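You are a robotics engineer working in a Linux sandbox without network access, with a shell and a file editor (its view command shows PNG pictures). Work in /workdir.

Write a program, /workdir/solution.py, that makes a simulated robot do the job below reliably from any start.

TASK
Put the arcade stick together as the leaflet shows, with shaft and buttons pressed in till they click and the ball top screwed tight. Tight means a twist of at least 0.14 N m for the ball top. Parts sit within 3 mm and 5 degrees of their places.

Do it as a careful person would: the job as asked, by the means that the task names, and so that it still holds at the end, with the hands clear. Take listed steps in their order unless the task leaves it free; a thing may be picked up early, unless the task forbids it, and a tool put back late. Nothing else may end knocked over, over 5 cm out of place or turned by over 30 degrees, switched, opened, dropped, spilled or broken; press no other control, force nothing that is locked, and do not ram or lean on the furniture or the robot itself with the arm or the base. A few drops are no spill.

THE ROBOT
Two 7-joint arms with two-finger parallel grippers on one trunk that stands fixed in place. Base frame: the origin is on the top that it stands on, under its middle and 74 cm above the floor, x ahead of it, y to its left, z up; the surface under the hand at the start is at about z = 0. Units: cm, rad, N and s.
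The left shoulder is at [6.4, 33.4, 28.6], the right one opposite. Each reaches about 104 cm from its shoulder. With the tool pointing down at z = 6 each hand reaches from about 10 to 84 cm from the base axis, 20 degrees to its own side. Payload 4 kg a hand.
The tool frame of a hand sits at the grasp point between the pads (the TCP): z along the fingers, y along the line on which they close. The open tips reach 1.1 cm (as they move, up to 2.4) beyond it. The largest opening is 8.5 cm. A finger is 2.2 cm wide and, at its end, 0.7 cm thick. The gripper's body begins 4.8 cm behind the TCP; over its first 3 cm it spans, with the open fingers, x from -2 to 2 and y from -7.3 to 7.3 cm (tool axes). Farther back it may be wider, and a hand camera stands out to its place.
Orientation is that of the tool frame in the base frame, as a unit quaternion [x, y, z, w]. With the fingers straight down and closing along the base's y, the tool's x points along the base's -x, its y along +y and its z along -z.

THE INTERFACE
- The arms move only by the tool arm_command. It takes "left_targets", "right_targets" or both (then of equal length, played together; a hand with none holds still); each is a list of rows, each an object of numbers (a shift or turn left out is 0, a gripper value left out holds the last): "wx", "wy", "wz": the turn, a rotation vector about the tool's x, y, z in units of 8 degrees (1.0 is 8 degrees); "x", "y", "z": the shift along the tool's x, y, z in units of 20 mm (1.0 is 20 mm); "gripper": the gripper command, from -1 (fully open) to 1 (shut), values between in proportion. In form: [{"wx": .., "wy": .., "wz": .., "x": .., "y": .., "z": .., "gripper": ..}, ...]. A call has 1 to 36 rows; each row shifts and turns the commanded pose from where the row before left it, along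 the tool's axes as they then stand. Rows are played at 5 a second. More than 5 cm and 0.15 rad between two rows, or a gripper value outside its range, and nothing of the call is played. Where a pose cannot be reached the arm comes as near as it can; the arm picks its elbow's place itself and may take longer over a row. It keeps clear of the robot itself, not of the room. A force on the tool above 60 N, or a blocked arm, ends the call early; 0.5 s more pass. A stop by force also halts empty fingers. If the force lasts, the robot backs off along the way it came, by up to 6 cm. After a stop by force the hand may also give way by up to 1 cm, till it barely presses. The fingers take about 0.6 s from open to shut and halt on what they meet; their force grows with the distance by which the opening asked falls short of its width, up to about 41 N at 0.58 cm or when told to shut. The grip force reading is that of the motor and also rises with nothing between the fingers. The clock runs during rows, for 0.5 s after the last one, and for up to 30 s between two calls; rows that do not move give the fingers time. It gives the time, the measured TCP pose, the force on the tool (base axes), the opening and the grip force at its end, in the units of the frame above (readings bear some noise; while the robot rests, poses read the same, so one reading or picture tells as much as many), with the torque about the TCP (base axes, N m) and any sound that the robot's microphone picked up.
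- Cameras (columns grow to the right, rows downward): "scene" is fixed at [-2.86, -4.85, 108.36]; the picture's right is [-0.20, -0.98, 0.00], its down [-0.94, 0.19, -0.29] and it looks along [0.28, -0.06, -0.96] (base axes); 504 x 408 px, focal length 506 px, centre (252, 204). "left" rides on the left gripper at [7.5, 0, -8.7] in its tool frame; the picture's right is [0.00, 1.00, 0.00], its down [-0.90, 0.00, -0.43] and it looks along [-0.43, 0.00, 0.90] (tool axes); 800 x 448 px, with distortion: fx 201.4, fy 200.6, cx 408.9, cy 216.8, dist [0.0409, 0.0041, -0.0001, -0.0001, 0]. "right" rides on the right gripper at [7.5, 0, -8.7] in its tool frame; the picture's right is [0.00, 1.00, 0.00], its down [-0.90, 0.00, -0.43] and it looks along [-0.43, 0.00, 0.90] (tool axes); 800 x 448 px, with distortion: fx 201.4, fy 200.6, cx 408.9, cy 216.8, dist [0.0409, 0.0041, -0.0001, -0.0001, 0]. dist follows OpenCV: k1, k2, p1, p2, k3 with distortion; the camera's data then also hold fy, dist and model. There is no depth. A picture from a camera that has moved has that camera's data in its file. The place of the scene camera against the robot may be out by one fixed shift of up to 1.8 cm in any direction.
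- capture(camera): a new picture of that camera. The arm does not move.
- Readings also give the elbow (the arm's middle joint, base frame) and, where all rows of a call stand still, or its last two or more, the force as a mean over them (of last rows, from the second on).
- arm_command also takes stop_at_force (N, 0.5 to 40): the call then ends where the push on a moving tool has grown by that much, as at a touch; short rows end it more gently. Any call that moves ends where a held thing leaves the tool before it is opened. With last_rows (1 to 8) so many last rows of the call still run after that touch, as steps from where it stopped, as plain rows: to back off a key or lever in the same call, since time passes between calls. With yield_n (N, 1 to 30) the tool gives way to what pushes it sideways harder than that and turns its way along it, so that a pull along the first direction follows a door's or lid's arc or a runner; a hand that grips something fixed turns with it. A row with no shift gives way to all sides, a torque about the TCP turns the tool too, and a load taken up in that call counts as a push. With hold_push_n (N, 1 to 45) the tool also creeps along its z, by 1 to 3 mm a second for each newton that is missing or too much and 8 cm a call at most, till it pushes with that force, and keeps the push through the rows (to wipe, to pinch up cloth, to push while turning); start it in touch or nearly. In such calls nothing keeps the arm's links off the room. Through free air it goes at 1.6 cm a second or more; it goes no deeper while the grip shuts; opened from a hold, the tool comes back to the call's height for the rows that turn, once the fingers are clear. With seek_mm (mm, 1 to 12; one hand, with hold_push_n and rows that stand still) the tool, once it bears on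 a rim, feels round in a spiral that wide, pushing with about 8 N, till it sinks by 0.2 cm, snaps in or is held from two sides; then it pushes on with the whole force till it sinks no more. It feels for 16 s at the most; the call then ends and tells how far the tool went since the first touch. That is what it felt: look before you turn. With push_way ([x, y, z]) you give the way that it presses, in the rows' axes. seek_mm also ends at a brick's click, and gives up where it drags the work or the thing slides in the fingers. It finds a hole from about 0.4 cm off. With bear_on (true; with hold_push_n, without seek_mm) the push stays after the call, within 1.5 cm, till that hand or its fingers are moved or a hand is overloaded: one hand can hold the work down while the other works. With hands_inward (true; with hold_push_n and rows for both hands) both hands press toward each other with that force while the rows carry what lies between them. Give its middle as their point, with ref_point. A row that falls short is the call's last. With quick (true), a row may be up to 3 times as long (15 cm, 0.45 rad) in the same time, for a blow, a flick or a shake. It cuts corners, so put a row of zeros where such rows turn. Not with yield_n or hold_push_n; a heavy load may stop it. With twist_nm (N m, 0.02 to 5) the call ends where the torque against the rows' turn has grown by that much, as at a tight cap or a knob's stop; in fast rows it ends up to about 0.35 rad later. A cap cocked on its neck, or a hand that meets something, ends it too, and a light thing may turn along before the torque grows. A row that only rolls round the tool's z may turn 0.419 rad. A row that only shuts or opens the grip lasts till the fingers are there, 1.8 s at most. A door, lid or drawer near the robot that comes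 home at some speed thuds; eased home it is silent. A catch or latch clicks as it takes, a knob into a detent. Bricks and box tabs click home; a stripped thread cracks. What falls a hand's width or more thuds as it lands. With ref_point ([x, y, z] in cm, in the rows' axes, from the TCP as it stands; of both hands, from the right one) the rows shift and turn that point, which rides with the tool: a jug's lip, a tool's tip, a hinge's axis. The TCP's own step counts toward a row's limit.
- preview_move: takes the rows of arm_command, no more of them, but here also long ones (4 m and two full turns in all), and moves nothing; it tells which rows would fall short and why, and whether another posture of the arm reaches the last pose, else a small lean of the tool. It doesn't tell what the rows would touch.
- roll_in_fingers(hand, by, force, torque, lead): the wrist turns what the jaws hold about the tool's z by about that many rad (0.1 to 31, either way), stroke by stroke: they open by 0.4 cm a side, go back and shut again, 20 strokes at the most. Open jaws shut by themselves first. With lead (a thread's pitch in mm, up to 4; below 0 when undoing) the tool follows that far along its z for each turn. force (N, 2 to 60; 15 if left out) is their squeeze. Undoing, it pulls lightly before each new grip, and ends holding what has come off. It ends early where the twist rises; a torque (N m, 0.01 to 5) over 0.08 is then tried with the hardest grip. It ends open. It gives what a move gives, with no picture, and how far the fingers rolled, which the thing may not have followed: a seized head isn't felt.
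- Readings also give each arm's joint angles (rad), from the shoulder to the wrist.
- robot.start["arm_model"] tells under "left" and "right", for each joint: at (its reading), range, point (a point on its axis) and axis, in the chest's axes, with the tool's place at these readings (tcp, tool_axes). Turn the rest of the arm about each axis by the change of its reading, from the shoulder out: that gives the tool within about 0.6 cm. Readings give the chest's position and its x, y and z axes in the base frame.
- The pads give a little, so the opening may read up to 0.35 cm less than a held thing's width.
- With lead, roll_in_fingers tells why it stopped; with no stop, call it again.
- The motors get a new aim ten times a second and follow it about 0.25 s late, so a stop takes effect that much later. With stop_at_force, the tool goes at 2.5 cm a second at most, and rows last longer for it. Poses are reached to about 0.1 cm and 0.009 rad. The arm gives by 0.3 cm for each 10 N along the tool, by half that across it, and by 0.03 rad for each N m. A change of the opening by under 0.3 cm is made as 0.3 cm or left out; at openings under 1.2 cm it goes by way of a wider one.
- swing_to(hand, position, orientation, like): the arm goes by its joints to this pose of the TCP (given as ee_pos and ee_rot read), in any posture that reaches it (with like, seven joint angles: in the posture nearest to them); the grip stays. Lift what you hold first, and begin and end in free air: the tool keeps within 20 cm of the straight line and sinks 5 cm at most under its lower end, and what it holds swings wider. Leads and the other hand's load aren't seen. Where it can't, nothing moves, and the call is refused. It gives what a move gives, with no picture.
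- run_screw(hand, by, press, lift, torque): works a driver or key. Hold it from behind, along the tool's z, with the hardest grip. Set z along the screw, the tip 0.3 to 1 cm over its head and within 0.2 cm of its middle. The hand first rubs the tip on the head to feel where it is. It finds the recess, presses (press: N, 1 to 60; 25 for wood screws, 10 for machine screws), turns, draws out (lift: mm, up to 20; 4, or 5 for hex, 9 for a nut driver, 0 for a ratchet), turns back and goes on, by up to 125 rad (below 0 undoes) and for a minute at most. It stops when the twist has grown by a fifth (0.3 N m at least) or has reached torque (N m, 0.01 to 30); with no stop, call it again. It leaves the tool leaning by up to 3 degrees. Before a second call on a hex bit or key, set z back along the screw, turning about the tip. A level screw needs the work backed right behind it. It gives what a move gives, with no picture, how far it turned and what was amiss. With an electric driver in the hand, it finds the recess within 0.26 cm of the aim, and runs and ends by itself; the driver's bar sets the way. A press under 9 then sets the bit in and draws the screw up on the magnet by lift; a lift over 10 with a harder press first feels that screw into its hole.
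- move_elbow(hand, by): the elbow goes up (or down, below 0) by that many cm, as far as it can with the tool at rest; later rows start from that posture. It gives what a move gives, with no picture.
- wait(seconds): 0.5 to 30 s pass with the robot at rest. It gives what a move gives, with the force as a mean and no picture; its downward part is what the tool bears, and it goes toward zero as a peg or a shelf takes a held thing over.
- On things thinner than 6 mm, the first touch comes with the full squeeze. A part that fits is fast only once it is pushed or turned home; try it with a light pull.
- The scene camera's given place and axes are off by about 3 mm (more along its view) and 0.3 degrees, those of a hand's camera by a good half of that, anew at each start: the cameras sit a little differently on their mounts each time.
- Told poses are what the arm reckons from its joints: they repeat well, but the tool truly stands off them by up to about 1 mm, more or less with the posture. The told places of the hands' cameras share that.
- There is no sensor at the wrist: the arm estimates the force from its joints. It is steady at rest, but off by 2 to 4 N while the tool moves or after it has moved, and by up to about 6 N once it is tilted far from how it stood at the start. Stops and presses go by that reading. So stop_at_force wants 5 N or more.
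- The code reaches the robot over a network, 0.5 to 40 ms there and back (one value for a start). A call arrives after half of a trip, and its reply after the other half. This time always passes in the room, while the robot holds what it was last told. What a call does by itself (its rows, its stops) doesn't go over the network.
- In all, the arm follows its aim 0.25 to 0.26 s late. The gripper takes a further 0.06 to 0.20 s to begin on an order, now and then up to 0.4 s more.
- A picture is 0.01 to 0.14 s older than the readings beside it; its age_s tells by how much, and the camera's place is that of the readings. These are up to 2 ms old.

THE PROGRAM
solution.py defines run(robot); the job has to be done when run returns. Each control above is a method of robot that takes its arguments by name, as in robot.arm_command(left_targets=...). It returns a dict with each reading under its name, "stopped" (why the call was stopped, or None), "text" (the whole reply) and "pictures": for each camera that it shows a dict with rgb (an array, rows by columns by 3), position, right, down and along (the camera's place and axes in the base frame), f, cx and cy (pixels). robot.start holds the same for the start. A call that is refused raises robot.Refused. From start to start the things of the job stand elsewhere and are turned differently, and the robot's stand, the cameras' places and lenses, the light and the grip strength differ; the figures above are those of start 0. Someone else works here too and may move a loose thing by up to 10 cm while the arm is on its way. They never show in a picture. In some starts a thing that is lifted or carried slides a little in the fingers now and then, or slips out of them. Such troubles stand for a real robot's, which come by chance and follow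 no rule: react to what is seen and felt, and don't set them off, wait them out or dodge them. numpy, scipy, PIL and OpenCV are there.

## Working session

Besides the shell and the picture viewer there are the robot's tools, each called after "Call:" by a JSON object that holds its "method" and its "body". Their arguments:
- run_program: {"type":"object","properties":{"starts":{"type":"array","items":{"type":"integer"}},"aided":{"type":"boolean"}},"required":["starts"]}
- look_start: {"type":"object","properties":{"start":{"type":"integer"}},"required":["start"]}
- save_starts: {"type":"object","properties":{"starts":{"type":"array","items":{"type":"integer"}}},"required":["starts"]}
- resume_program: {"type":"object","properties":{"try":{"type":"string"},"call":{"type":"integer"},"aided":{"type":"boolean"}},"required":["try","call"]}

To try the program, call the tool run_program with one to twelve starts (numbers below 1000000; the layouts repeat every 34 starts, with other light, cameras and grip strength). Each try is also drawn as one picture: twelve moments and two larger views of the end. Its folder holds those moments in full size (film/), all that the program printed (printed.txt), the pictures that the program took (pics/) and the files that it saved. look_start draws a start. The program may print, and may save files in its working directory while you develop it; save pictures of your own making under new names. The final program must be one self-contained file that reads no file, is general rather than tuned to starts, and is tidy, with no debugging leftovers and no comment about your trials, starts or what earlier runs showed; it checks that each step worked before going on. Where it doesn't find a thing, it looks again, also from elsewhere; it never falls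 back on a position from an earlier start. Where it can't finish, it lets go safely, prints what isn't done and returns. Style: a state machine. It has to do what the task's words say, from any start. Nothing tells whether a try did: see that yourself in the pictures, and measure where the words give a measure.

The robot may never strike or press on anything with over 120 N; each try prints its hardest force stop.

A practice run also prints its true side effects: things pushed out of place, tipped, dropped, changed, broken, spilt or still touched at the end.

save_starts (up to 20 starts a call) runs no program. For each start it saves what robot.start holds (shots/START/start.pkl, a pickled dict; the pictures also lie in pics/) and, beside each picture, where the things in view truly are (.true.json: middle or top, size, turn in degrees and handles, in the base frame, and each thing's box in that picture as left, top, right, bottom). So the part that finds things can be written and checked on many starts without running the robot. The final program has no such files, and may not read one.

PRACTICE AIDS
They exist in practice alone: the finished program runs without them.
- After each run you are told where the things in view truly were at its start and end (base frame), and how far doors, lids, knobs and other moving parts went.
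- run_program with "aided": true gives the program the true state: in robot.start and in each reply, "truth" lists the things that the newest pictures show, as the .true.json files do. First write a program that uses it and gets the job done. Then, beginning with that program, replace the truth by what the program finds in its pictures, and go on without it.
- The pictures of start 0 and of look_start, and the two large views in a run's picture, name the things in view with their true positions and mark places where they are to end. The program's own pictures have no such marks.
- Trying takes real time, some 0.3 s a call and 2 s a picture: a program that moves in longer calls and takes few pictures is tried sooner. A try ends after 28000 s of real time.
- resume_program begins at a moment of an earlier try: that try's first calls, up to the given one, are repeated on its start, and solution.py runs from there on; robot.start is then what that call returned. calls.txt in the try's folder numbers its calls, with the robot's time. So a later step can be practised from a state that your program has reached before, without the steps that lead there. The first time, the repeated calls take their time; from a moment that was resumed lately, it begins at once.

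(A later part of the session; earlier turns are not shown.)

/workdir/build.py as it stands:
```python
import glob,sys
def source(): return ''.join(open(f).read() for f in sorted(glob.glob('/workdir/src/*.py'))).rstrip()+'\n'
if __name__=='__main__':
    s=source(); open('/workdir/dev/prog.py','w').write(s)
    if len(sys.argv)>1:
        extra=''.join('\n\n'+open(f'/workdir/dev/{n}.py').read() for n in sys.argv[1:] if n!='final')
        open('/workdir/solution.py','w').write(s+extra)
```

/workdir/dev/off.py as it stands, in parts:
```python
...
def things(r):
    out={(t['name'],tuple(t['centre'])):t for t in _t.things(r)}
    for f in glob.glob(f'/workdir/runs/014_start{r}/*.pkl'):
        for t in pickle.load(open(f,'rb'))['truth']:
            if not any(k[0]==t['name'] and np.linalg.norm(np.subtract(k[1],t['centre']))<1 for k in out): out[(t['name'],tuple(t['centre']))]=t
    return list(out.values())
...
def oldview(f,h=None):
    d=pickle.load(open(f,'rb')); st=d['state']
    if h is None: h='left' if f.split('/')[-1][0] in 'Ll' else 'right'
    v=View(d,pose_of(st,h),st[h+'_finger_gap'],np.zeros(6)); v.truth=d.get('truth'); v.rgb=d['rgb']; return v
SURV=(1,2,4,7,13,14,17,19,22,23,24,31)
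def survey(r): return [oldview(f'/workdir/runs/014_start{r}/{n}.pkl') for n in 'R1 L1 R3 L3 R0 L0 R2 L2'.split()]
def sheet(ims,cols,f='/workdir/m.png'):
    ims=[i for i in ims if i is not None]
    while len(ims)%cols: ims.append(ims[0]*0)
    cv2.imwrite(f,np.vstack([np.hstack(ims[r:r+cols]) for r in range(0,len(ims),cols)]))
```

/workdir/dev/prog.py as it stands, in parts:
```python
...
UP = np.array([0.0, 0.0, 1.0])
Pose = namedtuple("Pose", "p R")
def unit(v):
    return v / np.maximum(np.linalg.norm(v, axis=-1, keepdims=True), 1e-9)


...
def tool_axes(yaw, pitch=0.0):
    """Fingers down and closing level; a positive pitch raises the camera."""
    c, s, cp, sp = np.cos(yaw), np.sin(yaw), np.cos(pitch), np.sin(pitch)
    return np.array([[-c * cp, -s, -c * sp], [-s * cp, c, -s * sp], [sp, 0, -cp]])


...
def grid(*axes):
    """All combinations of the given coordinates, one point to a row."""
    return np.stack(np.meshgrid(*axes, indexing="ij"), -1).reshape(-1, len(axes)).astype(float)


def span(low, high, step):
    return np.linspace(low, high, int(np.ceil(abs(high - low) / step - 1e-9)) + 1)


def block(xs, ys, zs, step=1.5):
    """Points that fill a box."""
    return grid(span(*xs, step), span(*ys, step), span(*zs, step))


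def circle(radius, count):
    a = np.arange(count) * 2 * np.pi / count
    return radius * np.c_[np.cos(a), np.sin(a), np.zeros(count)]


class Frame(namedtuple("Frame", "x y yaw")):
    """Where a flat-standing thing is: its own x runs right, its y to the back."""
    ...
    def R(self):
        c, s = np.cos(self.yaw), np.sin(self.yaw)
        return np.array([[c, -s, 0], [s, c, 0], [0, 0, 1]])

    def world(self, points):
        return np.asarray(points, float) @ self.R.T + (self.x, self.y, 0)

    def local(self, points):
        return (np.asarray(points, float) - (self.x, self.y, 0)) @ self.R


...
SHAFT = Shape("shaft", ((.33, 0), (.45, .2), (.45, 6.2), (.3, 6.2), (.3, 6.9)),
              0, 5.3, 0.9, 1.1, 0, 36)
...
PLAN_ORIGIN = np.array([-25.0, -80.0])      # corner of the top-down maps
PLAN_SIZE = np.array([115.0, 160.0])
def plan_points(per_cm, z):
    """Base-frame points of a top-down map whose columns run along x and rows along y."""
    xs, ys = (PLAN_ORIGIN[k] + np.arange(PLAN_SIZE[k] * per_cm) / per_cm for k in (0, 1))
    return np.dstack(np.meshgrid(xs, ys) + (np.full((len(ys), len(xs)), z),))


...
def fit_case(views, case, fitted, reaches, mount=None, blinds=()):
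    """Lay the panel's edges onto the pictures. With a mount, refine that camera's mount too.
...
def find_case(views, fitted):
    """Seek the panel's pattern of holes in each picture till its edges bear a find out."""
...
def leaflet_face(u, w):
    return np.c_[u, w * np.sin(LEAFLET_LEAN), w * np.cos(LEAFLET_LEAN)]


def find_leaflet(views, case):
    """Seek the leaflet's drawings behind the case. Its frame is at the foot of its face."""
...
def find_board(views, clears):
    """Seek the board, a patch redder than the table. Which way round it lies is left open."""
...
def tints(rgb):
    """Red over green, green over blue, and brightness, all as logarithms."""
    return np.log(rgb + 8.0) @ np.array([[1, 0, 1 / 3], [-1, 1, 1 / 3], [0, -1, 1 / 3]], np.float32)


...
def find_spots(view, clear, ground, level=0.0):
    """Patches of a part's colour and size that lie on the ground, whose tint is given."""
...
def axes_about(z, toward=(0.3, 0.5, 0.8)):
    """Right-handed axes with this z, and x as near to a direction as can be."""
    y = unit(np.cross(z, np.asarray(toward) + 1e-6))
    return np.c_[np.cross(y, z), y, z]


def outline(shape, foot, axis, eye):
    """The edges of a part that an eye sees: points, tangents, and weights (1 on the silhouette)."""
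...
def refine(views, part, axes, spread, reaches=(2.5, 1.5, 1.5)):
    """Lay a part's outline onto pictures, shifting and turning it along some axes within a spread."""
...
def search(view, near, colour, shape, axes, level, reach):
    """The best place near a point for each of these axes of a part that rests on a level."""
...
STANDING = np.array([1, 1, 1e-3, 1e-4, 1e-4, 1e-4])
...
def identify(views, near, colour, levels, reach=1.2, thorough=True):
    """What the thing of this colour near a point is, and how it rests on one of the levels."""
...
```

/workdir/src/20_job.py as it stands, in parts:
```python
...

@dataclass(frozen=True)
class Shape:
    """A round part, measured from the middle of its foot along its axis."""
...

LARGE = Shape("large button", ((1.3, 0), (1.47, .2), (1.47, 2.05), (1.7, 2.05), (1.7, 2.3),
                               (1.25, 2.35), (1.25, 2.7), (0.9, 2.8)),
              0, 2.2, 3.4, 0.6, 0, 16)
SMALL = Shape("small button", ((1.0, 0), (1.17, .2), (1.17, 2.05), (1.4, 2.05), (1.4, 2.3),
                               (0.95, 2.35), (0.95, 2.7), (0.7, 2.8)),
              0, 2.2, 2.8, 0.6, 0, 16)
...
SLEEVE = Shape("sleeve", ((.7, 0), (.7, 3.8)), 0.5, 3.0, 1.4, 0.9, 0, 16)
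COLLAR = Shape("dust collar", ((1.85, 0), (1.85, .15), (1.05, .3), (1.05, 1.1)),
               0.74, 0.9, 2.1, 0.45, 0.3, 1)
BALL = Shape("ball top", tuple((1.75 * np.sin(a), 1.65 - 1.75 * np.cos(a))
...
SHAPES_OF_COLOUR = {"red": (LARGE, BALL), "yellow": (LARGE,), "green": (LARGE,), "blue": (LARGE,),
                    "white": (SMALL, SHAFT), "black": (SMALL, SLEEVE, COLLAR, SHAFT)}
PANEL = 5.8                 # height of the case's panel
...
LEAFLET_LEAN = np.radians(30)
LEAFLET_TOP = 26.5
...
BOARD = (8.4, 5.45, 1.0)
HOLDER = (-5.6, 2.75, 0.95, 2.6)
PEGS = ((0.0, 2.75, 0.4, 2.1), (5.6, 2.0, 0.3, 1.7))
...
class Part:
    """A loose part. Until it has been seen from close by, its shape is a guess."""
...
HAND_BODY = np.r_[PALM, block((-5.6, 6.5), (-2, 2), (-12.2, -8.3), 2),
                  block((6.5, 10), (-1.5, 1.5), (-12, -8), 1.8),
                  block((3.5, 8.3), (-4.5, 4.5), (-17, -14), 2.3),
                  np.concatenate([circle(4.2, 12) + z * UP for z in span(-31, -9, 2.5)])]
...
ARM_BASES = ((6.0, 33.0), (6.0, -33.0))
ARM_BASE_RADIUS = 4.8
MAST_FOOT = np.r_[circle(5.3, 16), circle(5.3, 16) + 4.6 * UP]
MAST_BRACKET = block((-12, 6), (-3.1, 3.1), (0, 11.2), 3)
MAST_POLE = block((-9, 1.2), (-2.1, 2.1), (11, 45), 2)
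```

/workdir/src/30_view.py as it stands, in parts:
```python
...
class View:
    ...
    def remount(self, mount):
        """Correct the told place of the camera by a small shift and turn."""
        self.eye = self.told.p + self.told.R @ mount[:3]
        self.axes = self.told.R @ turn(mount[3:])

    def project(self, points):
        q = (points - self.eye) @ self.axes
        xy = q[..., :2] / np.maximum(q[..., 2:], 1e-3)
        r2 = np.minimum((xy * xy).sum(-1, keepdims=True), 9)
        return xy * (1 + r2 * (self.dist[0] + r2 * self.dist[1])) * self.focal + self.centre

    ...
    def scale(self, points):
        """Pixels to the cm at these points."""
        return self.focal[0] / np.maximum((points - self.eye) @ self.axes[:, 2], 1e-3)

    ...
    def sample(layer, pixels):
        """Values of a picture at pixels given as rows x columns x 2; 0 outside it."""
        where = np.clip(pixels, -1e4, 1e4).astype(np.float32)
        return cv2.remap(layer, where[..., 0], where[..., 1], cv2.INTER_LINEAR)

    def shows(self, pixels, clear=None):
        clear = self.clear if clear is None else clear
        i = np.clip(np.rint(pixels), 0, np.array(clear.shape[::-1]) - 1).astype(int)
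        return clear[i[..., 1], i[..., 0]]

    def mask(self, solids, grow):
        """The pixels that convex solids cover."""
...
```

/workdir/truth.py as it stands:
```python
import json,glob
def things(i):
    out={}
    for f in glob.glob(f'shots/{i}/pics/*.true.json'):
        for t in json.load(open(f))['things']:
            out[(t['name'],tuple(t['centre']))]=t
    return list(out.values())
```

View /workdir/m.png

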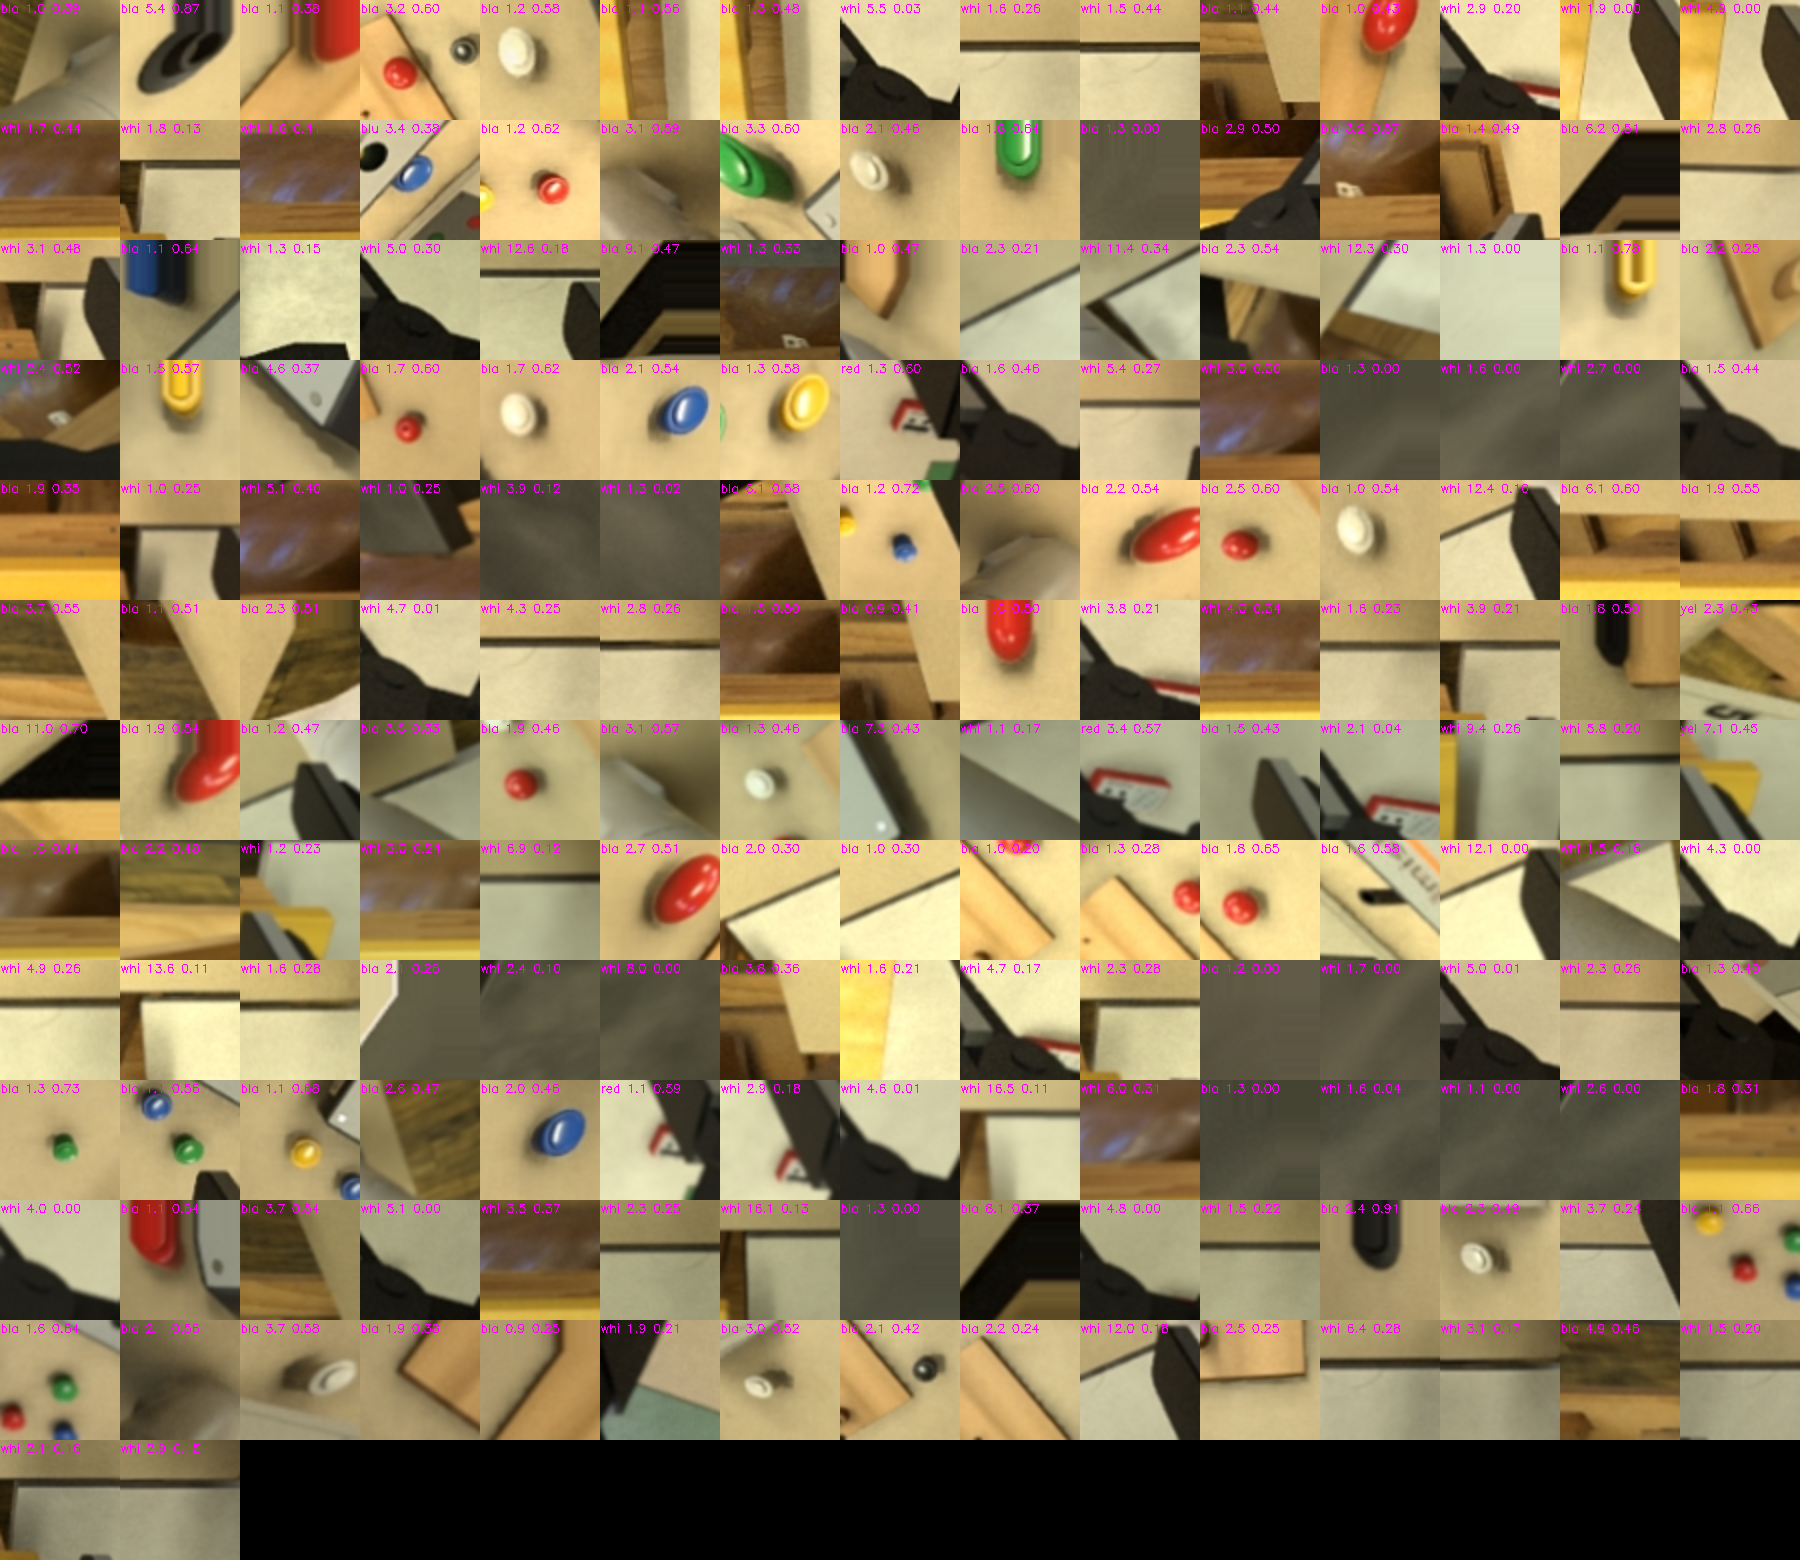

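```bash
cd /workdir; cat >> dev/off.py <<'E'
def overlay(v,part,half=None,size=440,text=''):
    uv=v.project(part.middle); half=half or max(14,1.25*max(part.shape.radius*1.25,part.shape.height*.55)*v.scale(part.middle)); sc=size/2/half
    M=np.array([[sc,0,size/2-sc*uv[0]],[0,sc,size/2-sc*uv[1]]])
    im=cv2.warpAffine(np.ascontiguousarray(v.rgb[:,:,::-1]),M,(size,size),flags=cv2.INTER_CUBIC)
    if im.mean()<70: im=np.uint8(255*(im/255.)**.6)
    p,t,w=outline(part.shape,part.foot,part.axis,v.eye); px=v.project(p)
    for q,ww,sh in zip(px*sc+M[:,2],w,v.shows(px)): cv2.circle(im,(int(round(q[0])),int(round(q[1]))),1,(0,0,255) if not sh else (255,0,255) if ww==1 else (255,255,0),-1)
    cv2.putText(im,text,(2,12),0,.42,(255,0,255)); return im
E
cat > dev/t5.py <<'E'
from off import *
M={}
for h in('left','right'):
    V=[oldview(f'/workdir/runs/008_start0/{h}{k}.pkl') for k in range(9)]
    c,M[h],met=fit_case(V,Frame(33.5,-3.6,-np.pi/2),(),(5,3,2,1.5),np.zeros(6)); print(c,M[h][:3],np.degrees(M[h][3:]),met)
pickle.dump(M,open('/workdir/dev/mount0.pkl','wb'))
def ld(f,h):
    v=oldview('/workdir/runs/'+f+'.pkl',h); v.remount(M[h]); return v
ims=[]
V=[ld('005_start0/r%d'%k,'right') for k in range(4)]
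p=identify(V[:1],np.array([41.9,-44.7,1.4]),'green',[0],1,False); print(p)
p=refine(V,p,np.eye(3),STANDING); print(p); ims+=[overlay(v,p) for v in V]
V=[ld('005_start0/d0','left')]+[ld('010_start0/co%d'%k,'left') for k in range(3)]
p=identify(V[:1],np.array([20,20.4,.5]),'black',[0],1,False); print(p); ims+=[overlay(v,p) for v in V]
V=[ld('005_start0/s%d'%k,'left') for k in range(3)]
p=identify(V[:1],np.array([47.8,24.6,1.4]),'white',[0],1,False); print(p); ims+=[overlay(v,p) for v in V[:2]]
p=refine(V,Part(SHAFT,None,np.array([41.7,29.6,1.]),UP),np.eye(3),STANDING); print(p); ims+=[overlay(v,p) for v in V[:2]]
sheet(ims,4)
E
python dev/t5.py
```

```text
Frame(x=np.float64(33.55918721444808), y=np.float64(-3.594965970530582), yaw=np.float64(-1.5721065314616989)) [ 0.11 -0.14  0.02] [-0.05  0.07  0.06] 0.972079772079772
Frame(x=np.float64(33.506959707340926), y=np.float64(-3.5294492729551923), yaw=np.float64(-1.5711975451514382)) [ 0.07 -0.01  0.11] [-0.19 -0.09  0.09] 0.9500420993544766
Part(shape=Shape(name='large button', profile=((1.3, 0), (1.47, 0.2), (1.47, 2.05), (1.7, 2.05), (1.7, 2.3), (1.25, 2.35), (1.25, 2.7), (0.9, 2.8)), bore=0, grip=2.2, width=3.4, bite=0.6, floor=0, slant=16), colour='green', foot=array([ 41.75, -44.6 ,  -0.  ]), axis=array([ 0., -0.,  1.]), score=np.float64(0.6594438842524326), sure=False)
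Part(shape=Shape(name='large button', profile=((1.3, 0), (1.47, 0.2), (1.47, 2.05), (1.7, 2.05), (1.7, 2.3), (1.25, 2.35), (1.25, 2.7), (0.9, 2.8)), bore=0, grip=2.2, width=3.4, bite=0.6, floor=0, slant=16), colour='green', foot=array([ 41.77, -44.61,  -0.  ]), axis=array([0., 0., 1.]), score=np.float64(0.5801896574712152), sure=False)
Part(shape=Shape(name='dust collar', profile=((1.85, 0), (1.85, 0.15), (1.05, 0.3), (1.05, 1.1)), bore=0.74, grip=0.9, width=2.1, bite=0.45, floor=0.3, slant=1), colour='black', foot=array([20. , 20.4,  0. ]), axis=array([-0.,  0.,  1.]), score=np.float64(0.7077860009733229), sure=False)
Part(shape=Shape(name='small button', profile=((1.0, 0), (1.17, 0.2), (1.17, 2.05), (1.4, 2.05), (1.4, 2.3), (0.95, 2.35), (0.95, 2.7), (0.7, 2.8)), bore=0, grip=2.2, width=2.8, bite=0.6, floor=0, slant=16), colour='white', foot=array([47.82, 24.61, -0.  ]), axis=array([ 0., -0.,  1.]), score=np.float64(0.6232565487740844), sure=False)
Part(shape=Shape(name='shaft', profile=((0.33, 0), (0.45, 0.2), (0.45, 6.2), (0.3, 6.2), (0.3, 6.9)), bore=0, grip=5.3, width=0.9, bite=1.1, floor=0, slant=36), colour=None, foot=array([41.68, 29.62,  1.  ]), axis=array([-0.,  0.,  1.]), score=np.float64(0.6785266653463706), sure=False)
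```

View /workdir/m.png

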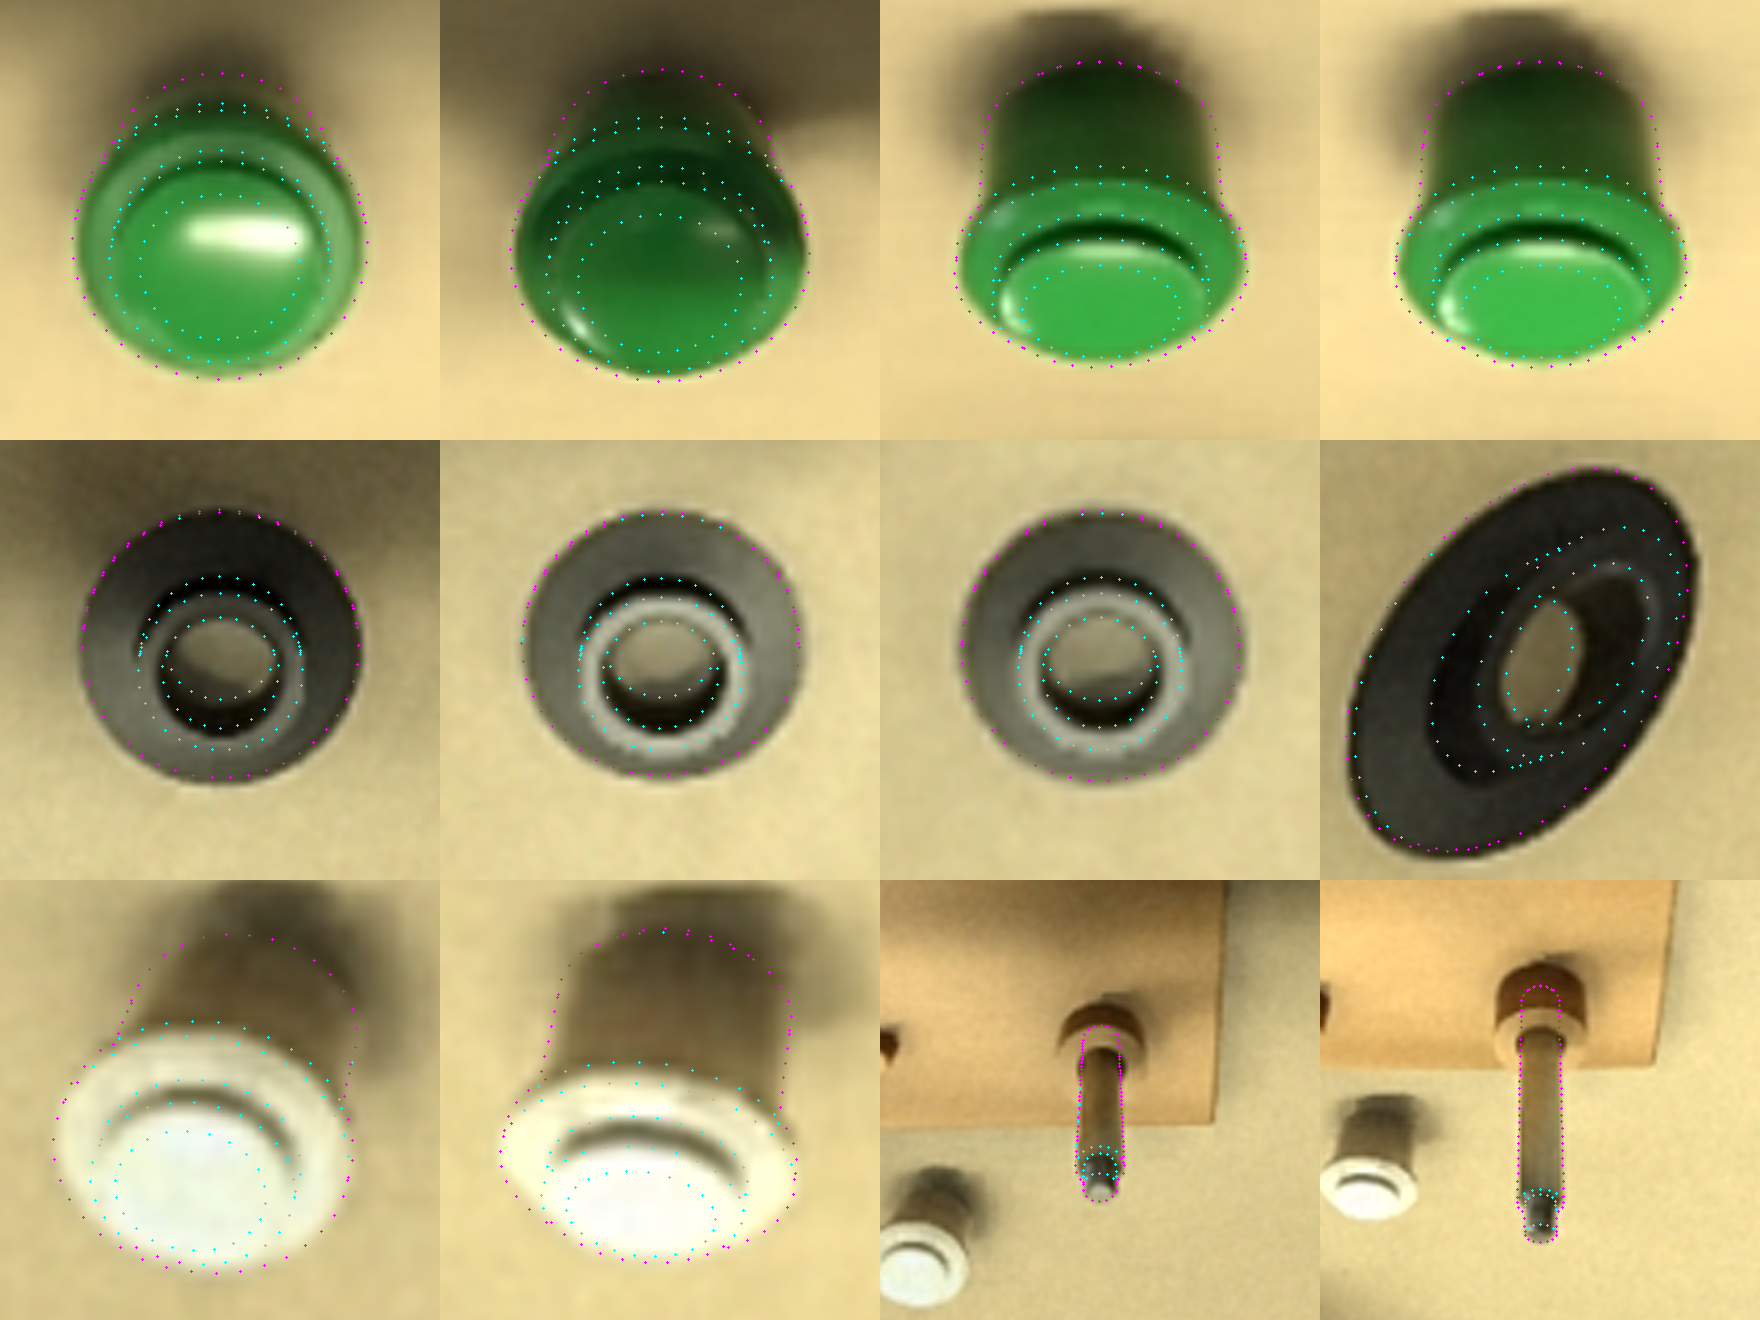

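```bash
cd /workdir; python - <<'E'
s=open('src/20_job.py').read()
s=s.replace("""LARGE = Shape("large button", ((1.3, 0), (1.47, .2), (1.47, 2.05), (1.7, 2.05), (1.7, 2.3),
                               (1.25, 2.35), (1.25, 2.7), (0.9, 2.8)),""","""LARGE = Shape("large button", ((1.25, 0), (1.44, .3), (1.44, 2.05), (1.68, 2.05), (1.52, 2.35),
                               (1.2, 2.35), (1.2, 2.7), (0.9, 2.8)),""")
s=s.replace("""SMALL = Shape("small button", ((1.0, 0), (1.17, .2), (1.17, 2.05), (1.4, 2.05), (1.4, 2.3),
                               (0.95, 2.35), (0.95, 2.7), (0.7, 2.8)),""","""SMALL = Shape("small button", ((0.95, 0), (1.14, .3), (1.14, 2.05), (1.38, 2.05), (1.22, 2.35),
                               (0.92, 2.35), (0.92, 2.7), (0.65, 2.8)),""")
s=s.replace("""((1.85, 0), (1.85, .15), (1.05, .3), (1.05, 1.1)),
               0.74,""","""((1.88, 0), (1.88, .15), (1.1, .3), (1.1, 1.1)),
               0.8,""")
s=s.replace("@dataclass(frozen=True)\nclass Shape:","@dataclass(frozen=True, eq=False, repr=False)\nclass Shape:")
open('src/20_job.py','w').write(s)
E
cat > src/60_scene.py <<'E'
# ----------------------------------------------------------------- the scene


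class Scene:
    """What is known of the things on the table."""

    def __init__(self):
        self.case = self.leaflet = self.board = None
        self.table = None       # outline of the table top, as far as it has been seen
        self.parts = []         # the loose parts
        self.fitted = []        # the steps that are done

    def leaflet_solid(self):
        return self.leaflet.world(np.r_[leaflet_face(*grid(span(-21.3, 21.3, 3), span(0, 30.8, 3)).T),
                                        block((-21.3, 21.3), (0, 19.8), (0, 0), 3)])

    def blinds(self):
        """The large things that hide the table."""
        bases = [np.concatenate([circle(ARM_BASE_RADIUS, 16) + (*base, z) for z in span(0, 42, 3)])
                 for base in ARM_BASES]
        case = self.case.world(block((-15, 15), (-10, 10), (0, PANEL), 3))
        return [case, self.leaflet_solid(), MAST_FOOT, MAST_BRACKET, MAST_POLE, *bases]

    def inside_table(self, point):
        return cv2.pointPolygonTest(self.table, (float(point[0]), float(point[1])), True)

    def levels(self, point):
        """The heights of what a part at this point may rest on."""
        if np.all(np.abs(self.case.local(point)[:2]) < (15, 10)):
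            return [PANEL]
        if self.board is None:
            return [0.0]
        beyond = np.max(np.abs(self.board.local(point)[:2]) - BOARD[:2])
        return [BOARD[2]] if beyond < -2 else [0.0] if beyond > 2 else [0.0, BOARD[2]]

    def seat(self, step):
        """Where the foot of a step's part belongs."""
        return self.case.world((*step.place, step.foot))

    def footprints(self, without):
        """Everything on the table as (points of its footprint, its top)."""
        yield self.case.world(block((-15, 15), (-10, 10), (0, 0), 30)), PANEL
        for depth in span(0, LEAFLET_TOP * np.tan(LEAFLET_LEAN), 0.4):
            yield (self.leaflet.world(block((-21.4, 21.4), (depth - 0.2, 20), (0, 0), 50)),
                   (depth + 0.4) / np.tan(LEAFLET_LEAN))
        if self.board is not None:
            yield self.board.world(block((-BOARD[0], BOARD[0]), (-BOARD[1], BOARD[1]), (0, 0), 30)), BOARD[2]
            for x, y, radius, top in (HOLDER, *PEGS):
                yield self.board.world(circle(radius, 12) + (x, y, 0)), top
        fitted = [Part(step.shape, step.colour, self.seat(step), UP) for step in self.fitted if step not in without]
        for part in fitted + [part for part in self.parts if part not in without]:
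            rings = [part.foot + circle(r, 12) @ axes_about(part.axis).T + z * part.axis
                     for r, z in part.shape.profile]
            for low, high in zip(rings, rings[1:]):
                yield np.r_[low, high], max(low[:, 2].max(), high[:, 2].max())


class Heights:
    """How high things stand at each place of the table, widened by a margin."""
    PER_CM = 5

    def __init__(self, scene, idle, without=()):
        self.maps = {0: np.zeros((PLAN_SIZE[::-1] * self.PER_CM).astype(int), np.uint8)}
        self.robot = self.maps[0].copy()
        if scene.leaflet is None:
            self.maps[0][:] = (LEAFLET_TOP + 0.5) * self.PER_CM
        else:
            self.draw(self.maps[0], scene.footprints(without))
        self.draw(self.robot, [(MAST_FOOT, 4.6), (MAST_BRACKET, 11.2), (MAST_POLE, 51),
                               (HAND_BODY @ idle.R.T + idle.p, 51)]
                  + [(circle(ARM_BASE_RADIUS, 24) + (*base, 0), 51) for base in ARM_BASES])
        self.robot = self.widen(self.robot, 0.4)

    def cells(self, points):
        return np.rint((points[..., :2] - PLAN_ORIGIN) * self.PER_CM).astype(np.int32)

    def draw(self, layer, footprints):
        for points, top in sorted(footprints, key=lambda item: item[1]):
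            cv2.fillConvexPoly(layer, cv2.convexHull(self.cells(points)), int(round(top * self.PER_CM)))

    def widen(self, layer, margin):
        size = 2 * round(margin * self.PER_CM) + 1
        return cv2.dilate(layer, cv2.getStructuringElement(cv2.MORPH_ELLIPSE, (size, size)))

    def room(self, points, margin):
        """The least height of the points, along their last axis, over what is under them."""
        if margin not in self.maps:
            self.maps[margin] = np.maximum(self.widen(self.maps[0], margin), self.robot)
        cells = np.clip(self.cells(points), 0, np.array(self.robot.shape[::-1]) - 1)
        tops = self.maps[margin][cells[..., 1], cells[..., 0]]
        return (points[..., 2] - np.where(tops == 255, 999, tops / self.PER_CM)).min(-1)


def table_tint(views, clears, case):
    """The tint of the table in one camera's pictures, taken round the case."""
    ring = case.world(block((-36, 36), (-20, 14), (0, 0), 1))
    samples = [tints(view.sample(view.image, view.project(ring)[None])[0])[view.shows(view.project(ring), clear)]
               for view, clear in zip(views, clears)]
    return np.median(np.concatenate(samples), 0)


def find_table(views, clears, grounds, case):
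    """The convex outline of the plain, table-coloured ground round the case."""
    points = plan_points(2, 0)
    votes = np.zeros(points.shape[:2])
    for view, clear, ground in zip(views, clears, grounds):
        pixels = view.project(points)
        tint = tints(view.sample(view.image, pixels)) - ground
        plain = (np.abs(tint[..., 0]) < 0.07) & (np.abs(tint[..., 1]) < 0.1) & (np.abs(tint[..., 2]) < 0.55)
        votes += view.shows(pixels, clear) * unit(view.eye - points)[..., 2] ** 3 * np.where(plain, 1, -1.5)
    plain = cv2.morphologyEx(np.uint8(votes > 0.05), cv2.MORPH_OPEN, np.ones((7, 7), np.uint8))
    plain |= np.all(np.abs(case.local(points)[..., :2]) < (21, 16), -1) & (votes >= 0)
    labels = cv2.connectedComponents(plain, connectivity=4)[1]
    x, y = np.rint((np.array(case[:2]) - PLAN_ORIGIN) * 2).astype(int)
    return cv2.convexHull(points[labels == labels[y, x]][:, :2].astype(np.float32))


def parts_in_view(view, clear, ground, scene):
    """The parts that one picture shows on the table, each with a first guess of its shape."""
    spots = [spot for spot in find_spots(view, clear, ground) if scene.inside_table(spot.middle) > -1.5]
    parts = []
    for spot in spots:
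        others = [other for other in spots if other is not spot
                  and np.linalg.norm(other.middle - spot.middle) < 3.3]
        if spot.colour in ("black", "white") and any(
                other.colour not in ("black", "white") or (other.colour, other.area) > (spot.colour, spot.area)
                and other.area > 0.6 * spot.area for other in others):
            continue    # the shadow of another part, or a glint on it
        part = identify([view], spot.middle, spot.colour, scene.levels(spot.middle), thorough=False)
        if part.score > 0.3 and spot.area > (1.2 if spot.colour in ("black", "white") else 3):
            part.score *= spot.weight
            parts.append(part)
    return parts


def merge_parts(sightings):
    """Join the sightings of each part from several pictures; the scores add up."""
    groups = []
    for part in sorted(sightings, key=lambda part: -part.score):
        for group in groups:
            if group[0].colour == part.colour and np.linalg.norm((group[0].middle - part.middle)[:2]) < 2.4:
                group.append(part)
                break
        else:
            groups.append([part])
    parts = []
    for group in groups:
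        shape = max(SHAPES_OF_COLOUR[group[0].colour], key=lambda s: sum(p.score for p in group if p.shape is s))
        best = next(part for part in group if part.shape is shape)
        parts.append(Part(shape, best.colour, best.foot, best.axis, sum(part.score for part in group)))
    return parts


def shaft_in_holder(views, board):
    """Seek the shaft at both ends of the board: gives the board the right way round, and the shaft."""
    finds = []
    for frame in (board, Frame(board.x, board.y, board.yaw + np.pi)):
        foot = frame.world((*HOLDER[:2], BOARD[2]))
        middle = foot + SHAFT.height / 2 * UP
        seen = [search(view, middle, None, SHAFT, [UP], BOARD[2], 0.8)[0] for view in views
                if view.shows(view.project(np.array([foot, middle]))).all() and unit(view.eye - foot)[2] > 0.6]
        finds.append((np.mean([find.score for find in seen] or [0]), frame, foot))
    score, frame, foot = max(finds, key=lambda find: find[0])
    return frame, Part(SHAFT, None, foot, UP, score)


E
cat > dev/t4.py <<'E'
from off import *
ims=[]
for r in SURV:
    t0=time.time(); V=survey(r); T=[t for t in things(r) if t['name'] not in('leaflet','peg board','arcade stick case','sand timer')]
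    S=Scene(); S.case=find_case(V,()); S.leaflet=find_leaflet(V[:4],S.case)
    C=[v.clear&~v.mask(S.blinds(),2) for v in V]
    G=[table_tint(V[k::2],C[k::2],S.case) for k in(0,1)]*4
    S.table=find_table(V,C,G,S.case); S.board,sh=shaft_in_holder(V,find_board(V,C))
    S.parts=merge_parts([p for v,c,g in zip(V,C,G) for p in parts_in_view(v,c,g,S)])+[sh]
    out=[]; used=set()
    for t in T:
        d=[np.linalg.norm((p.middle-t['centre'])[:2]) for p in S.parts]; j=np.argmin(d); p=S.parts[j]
        if d[j]>1.5: out.append('MISSED '+t['name']); continue
        used.add(j)
        if p.shape.name.split()[-1] not in t['name'] or d[j]>.6 or p.score<.8 or abs(p.middle[2]-t['centre'][2])>.4: out.append('%s:%s %.1f s%.2f z%.1f'%(t['name'][:7],p.shape.name[:5],d[j],p.score,p.middle[2]-t['centre'][2]))
    print(r,round(time.time()-t0,1),out,'FP',[(p.colour,p.middle[:2].round().tolist(),round(float(p.score),2)) for j,p in enumerate(S.parts) if j not in used])
    H=Heights(S,Pose(np.array([32,42,34.]),tool_axes(1.57))); im=cv2.applyColorMap(np.uint8(np.sqrt(np.maximum(H.maps[0],H.robot))*16),cv2.COLORMAP_JET)
    cv2.polylines(im,[H.cells(S.table)],True,(255,255,255),2); ims.append(cv2.resize(np.rot90(im[::-1]).copy(),None,fx=.55,fy=.55,interpolation=cv2.INTER_AREA))
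sheet(ims,4)
E
python dev/t4.py
```

```text
1 2.7 ['large a:ball  0.3 s1.51 z0.3', 'lever s:shaft 0.3 s0.43 z-0.0', 'ball to:ball  0.3 s2.04 z-1.0'] FP []
2 2.5 ['large a:ball  0.2 s2.57 z0.3', 'large a:ball  0.1 s2.52 z0.3', 'lever s:shaft 0.4 s0.37 z-0.0'] FP [('black', [71.0, 53.0], 0.28), ('black', [0.0, 33.0], 0.25), ('black', [-13.0, 24.0], 0.04)]
4 2.3 ['lever s:shaft 0.4 s0.38 z-0.0', 'ball to:large 0.3 s1.38 z-0.3'] FP [('black', [-12.0, 23.0], 0.04)]
7 2.9 ['shaft s:sleev 0.2 s0.90 z-1.0', 'dust co:dust  0.2 s1.30 z-1.1', 'lever s:shaft 0.5 s0.46 z-0.0', 'ball to:large 0.2 s1.17 z-0.3'] FP [('black', [24.0, 55.0], 0.24), ('black', [26.0, -22.0], 0.13), ('white', [-14.0, 39.0], 0.08)]
13 2.3 ['shaft s:sleev 0.1 s0.71 z-0.0', 'large a:ball  0.2 s2.44 z0.3', 'lever s:shaft 0.5 s0.42 z-0.0'] FP []
14 2.8 ['shaft s:sleev 0.4 s1.53 z-1.0', 'large a:ball  0.2 s2.67 z0.3', 'lever s:shaft 0.2 s0.39 z-0.0'] FP [('black', [76.0, 40.0], 0.27), ('black', [0.0, -30.0], 0.24), ('black', [76.0, 32.0], 0.24)]
17 2.6 ['shaft s:sleev 0.2 s0.64 z-0.0', 'dust co:dust  0.7 s1.45 z-0.9', 'large a:ball  0.2 s2.50 z0.3', 'lever s:shaft 0.5 s0.33 z-0.0'] FP [('black', [6.0, 38.0], 0.23), ('black', [-0.0, 32.0], 0.2), ('black', [65.0, 14.0], 0.13), ('black', [13.0, -2.0], 0.12), ('black', [-9.0, 47.0], 0.12), ('black', [12.0, 47.0], 0.11)]
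19 2.7 ['large a:ball  0.1 s2.16 z0.3', 'lever s:shaft 0.5 s0.42 z-0.0'] FP [('black', [35.0, 9.0], 0.24), ('black', [75.0, 40.0], 0.23)]
22 2.3 ['large a:ball  0.2 s2.84 z0.3', 'lever s:shaft 0.6 s0.34 z-0.0'] FP []
23 2.6 ['shaft s:sleev 0.7 s1.60 z1.2', 'lever s:shaft 0.1 s0.40 z-0.0', 'ball to:large 0.3 s2.15 z-0.3'] FP [('black', [-6.0, 38.0], 0.35), ('black', [31.0, 34.0], 0.24), ('black', [71.0, -34.0], 0.05)]
24 2.4 ['large a:ball  0.1 s1.33 z0.3', 'lever s:shaft 0.3 s0.31 z-0.0', 'ball to:large 0.1 s1.73 z-0.3', 'shaft s:sleev 0.2 s0.52 z-0.0'] FP [('black', [70.0, 41.0], 0.29), ('black', [-11.0, 23.0], 0.03)]
31 2.9 ['large a:ball  0.4 s2.12 z0.3', 'large a:large 0.3 s0.65 z0.0', 'large a:ball  0.5 s1.76 z0.3', 'small a:small 0.2 s0.16 z-0.0', 'lever s:shaft 0.1 s0.39 z-0.0', 'ball to:large 0.3 s1.24 z-0.3'] FP [('white', [60.0, 10.0], 0.98), ('black', [30.0, 21.0], 0.35), ('black', [31.0, 14.0], 0.27), ('black', [3.0, -29.0], 0.22), ('black', [34.0, 10.0], 0.22)]
```

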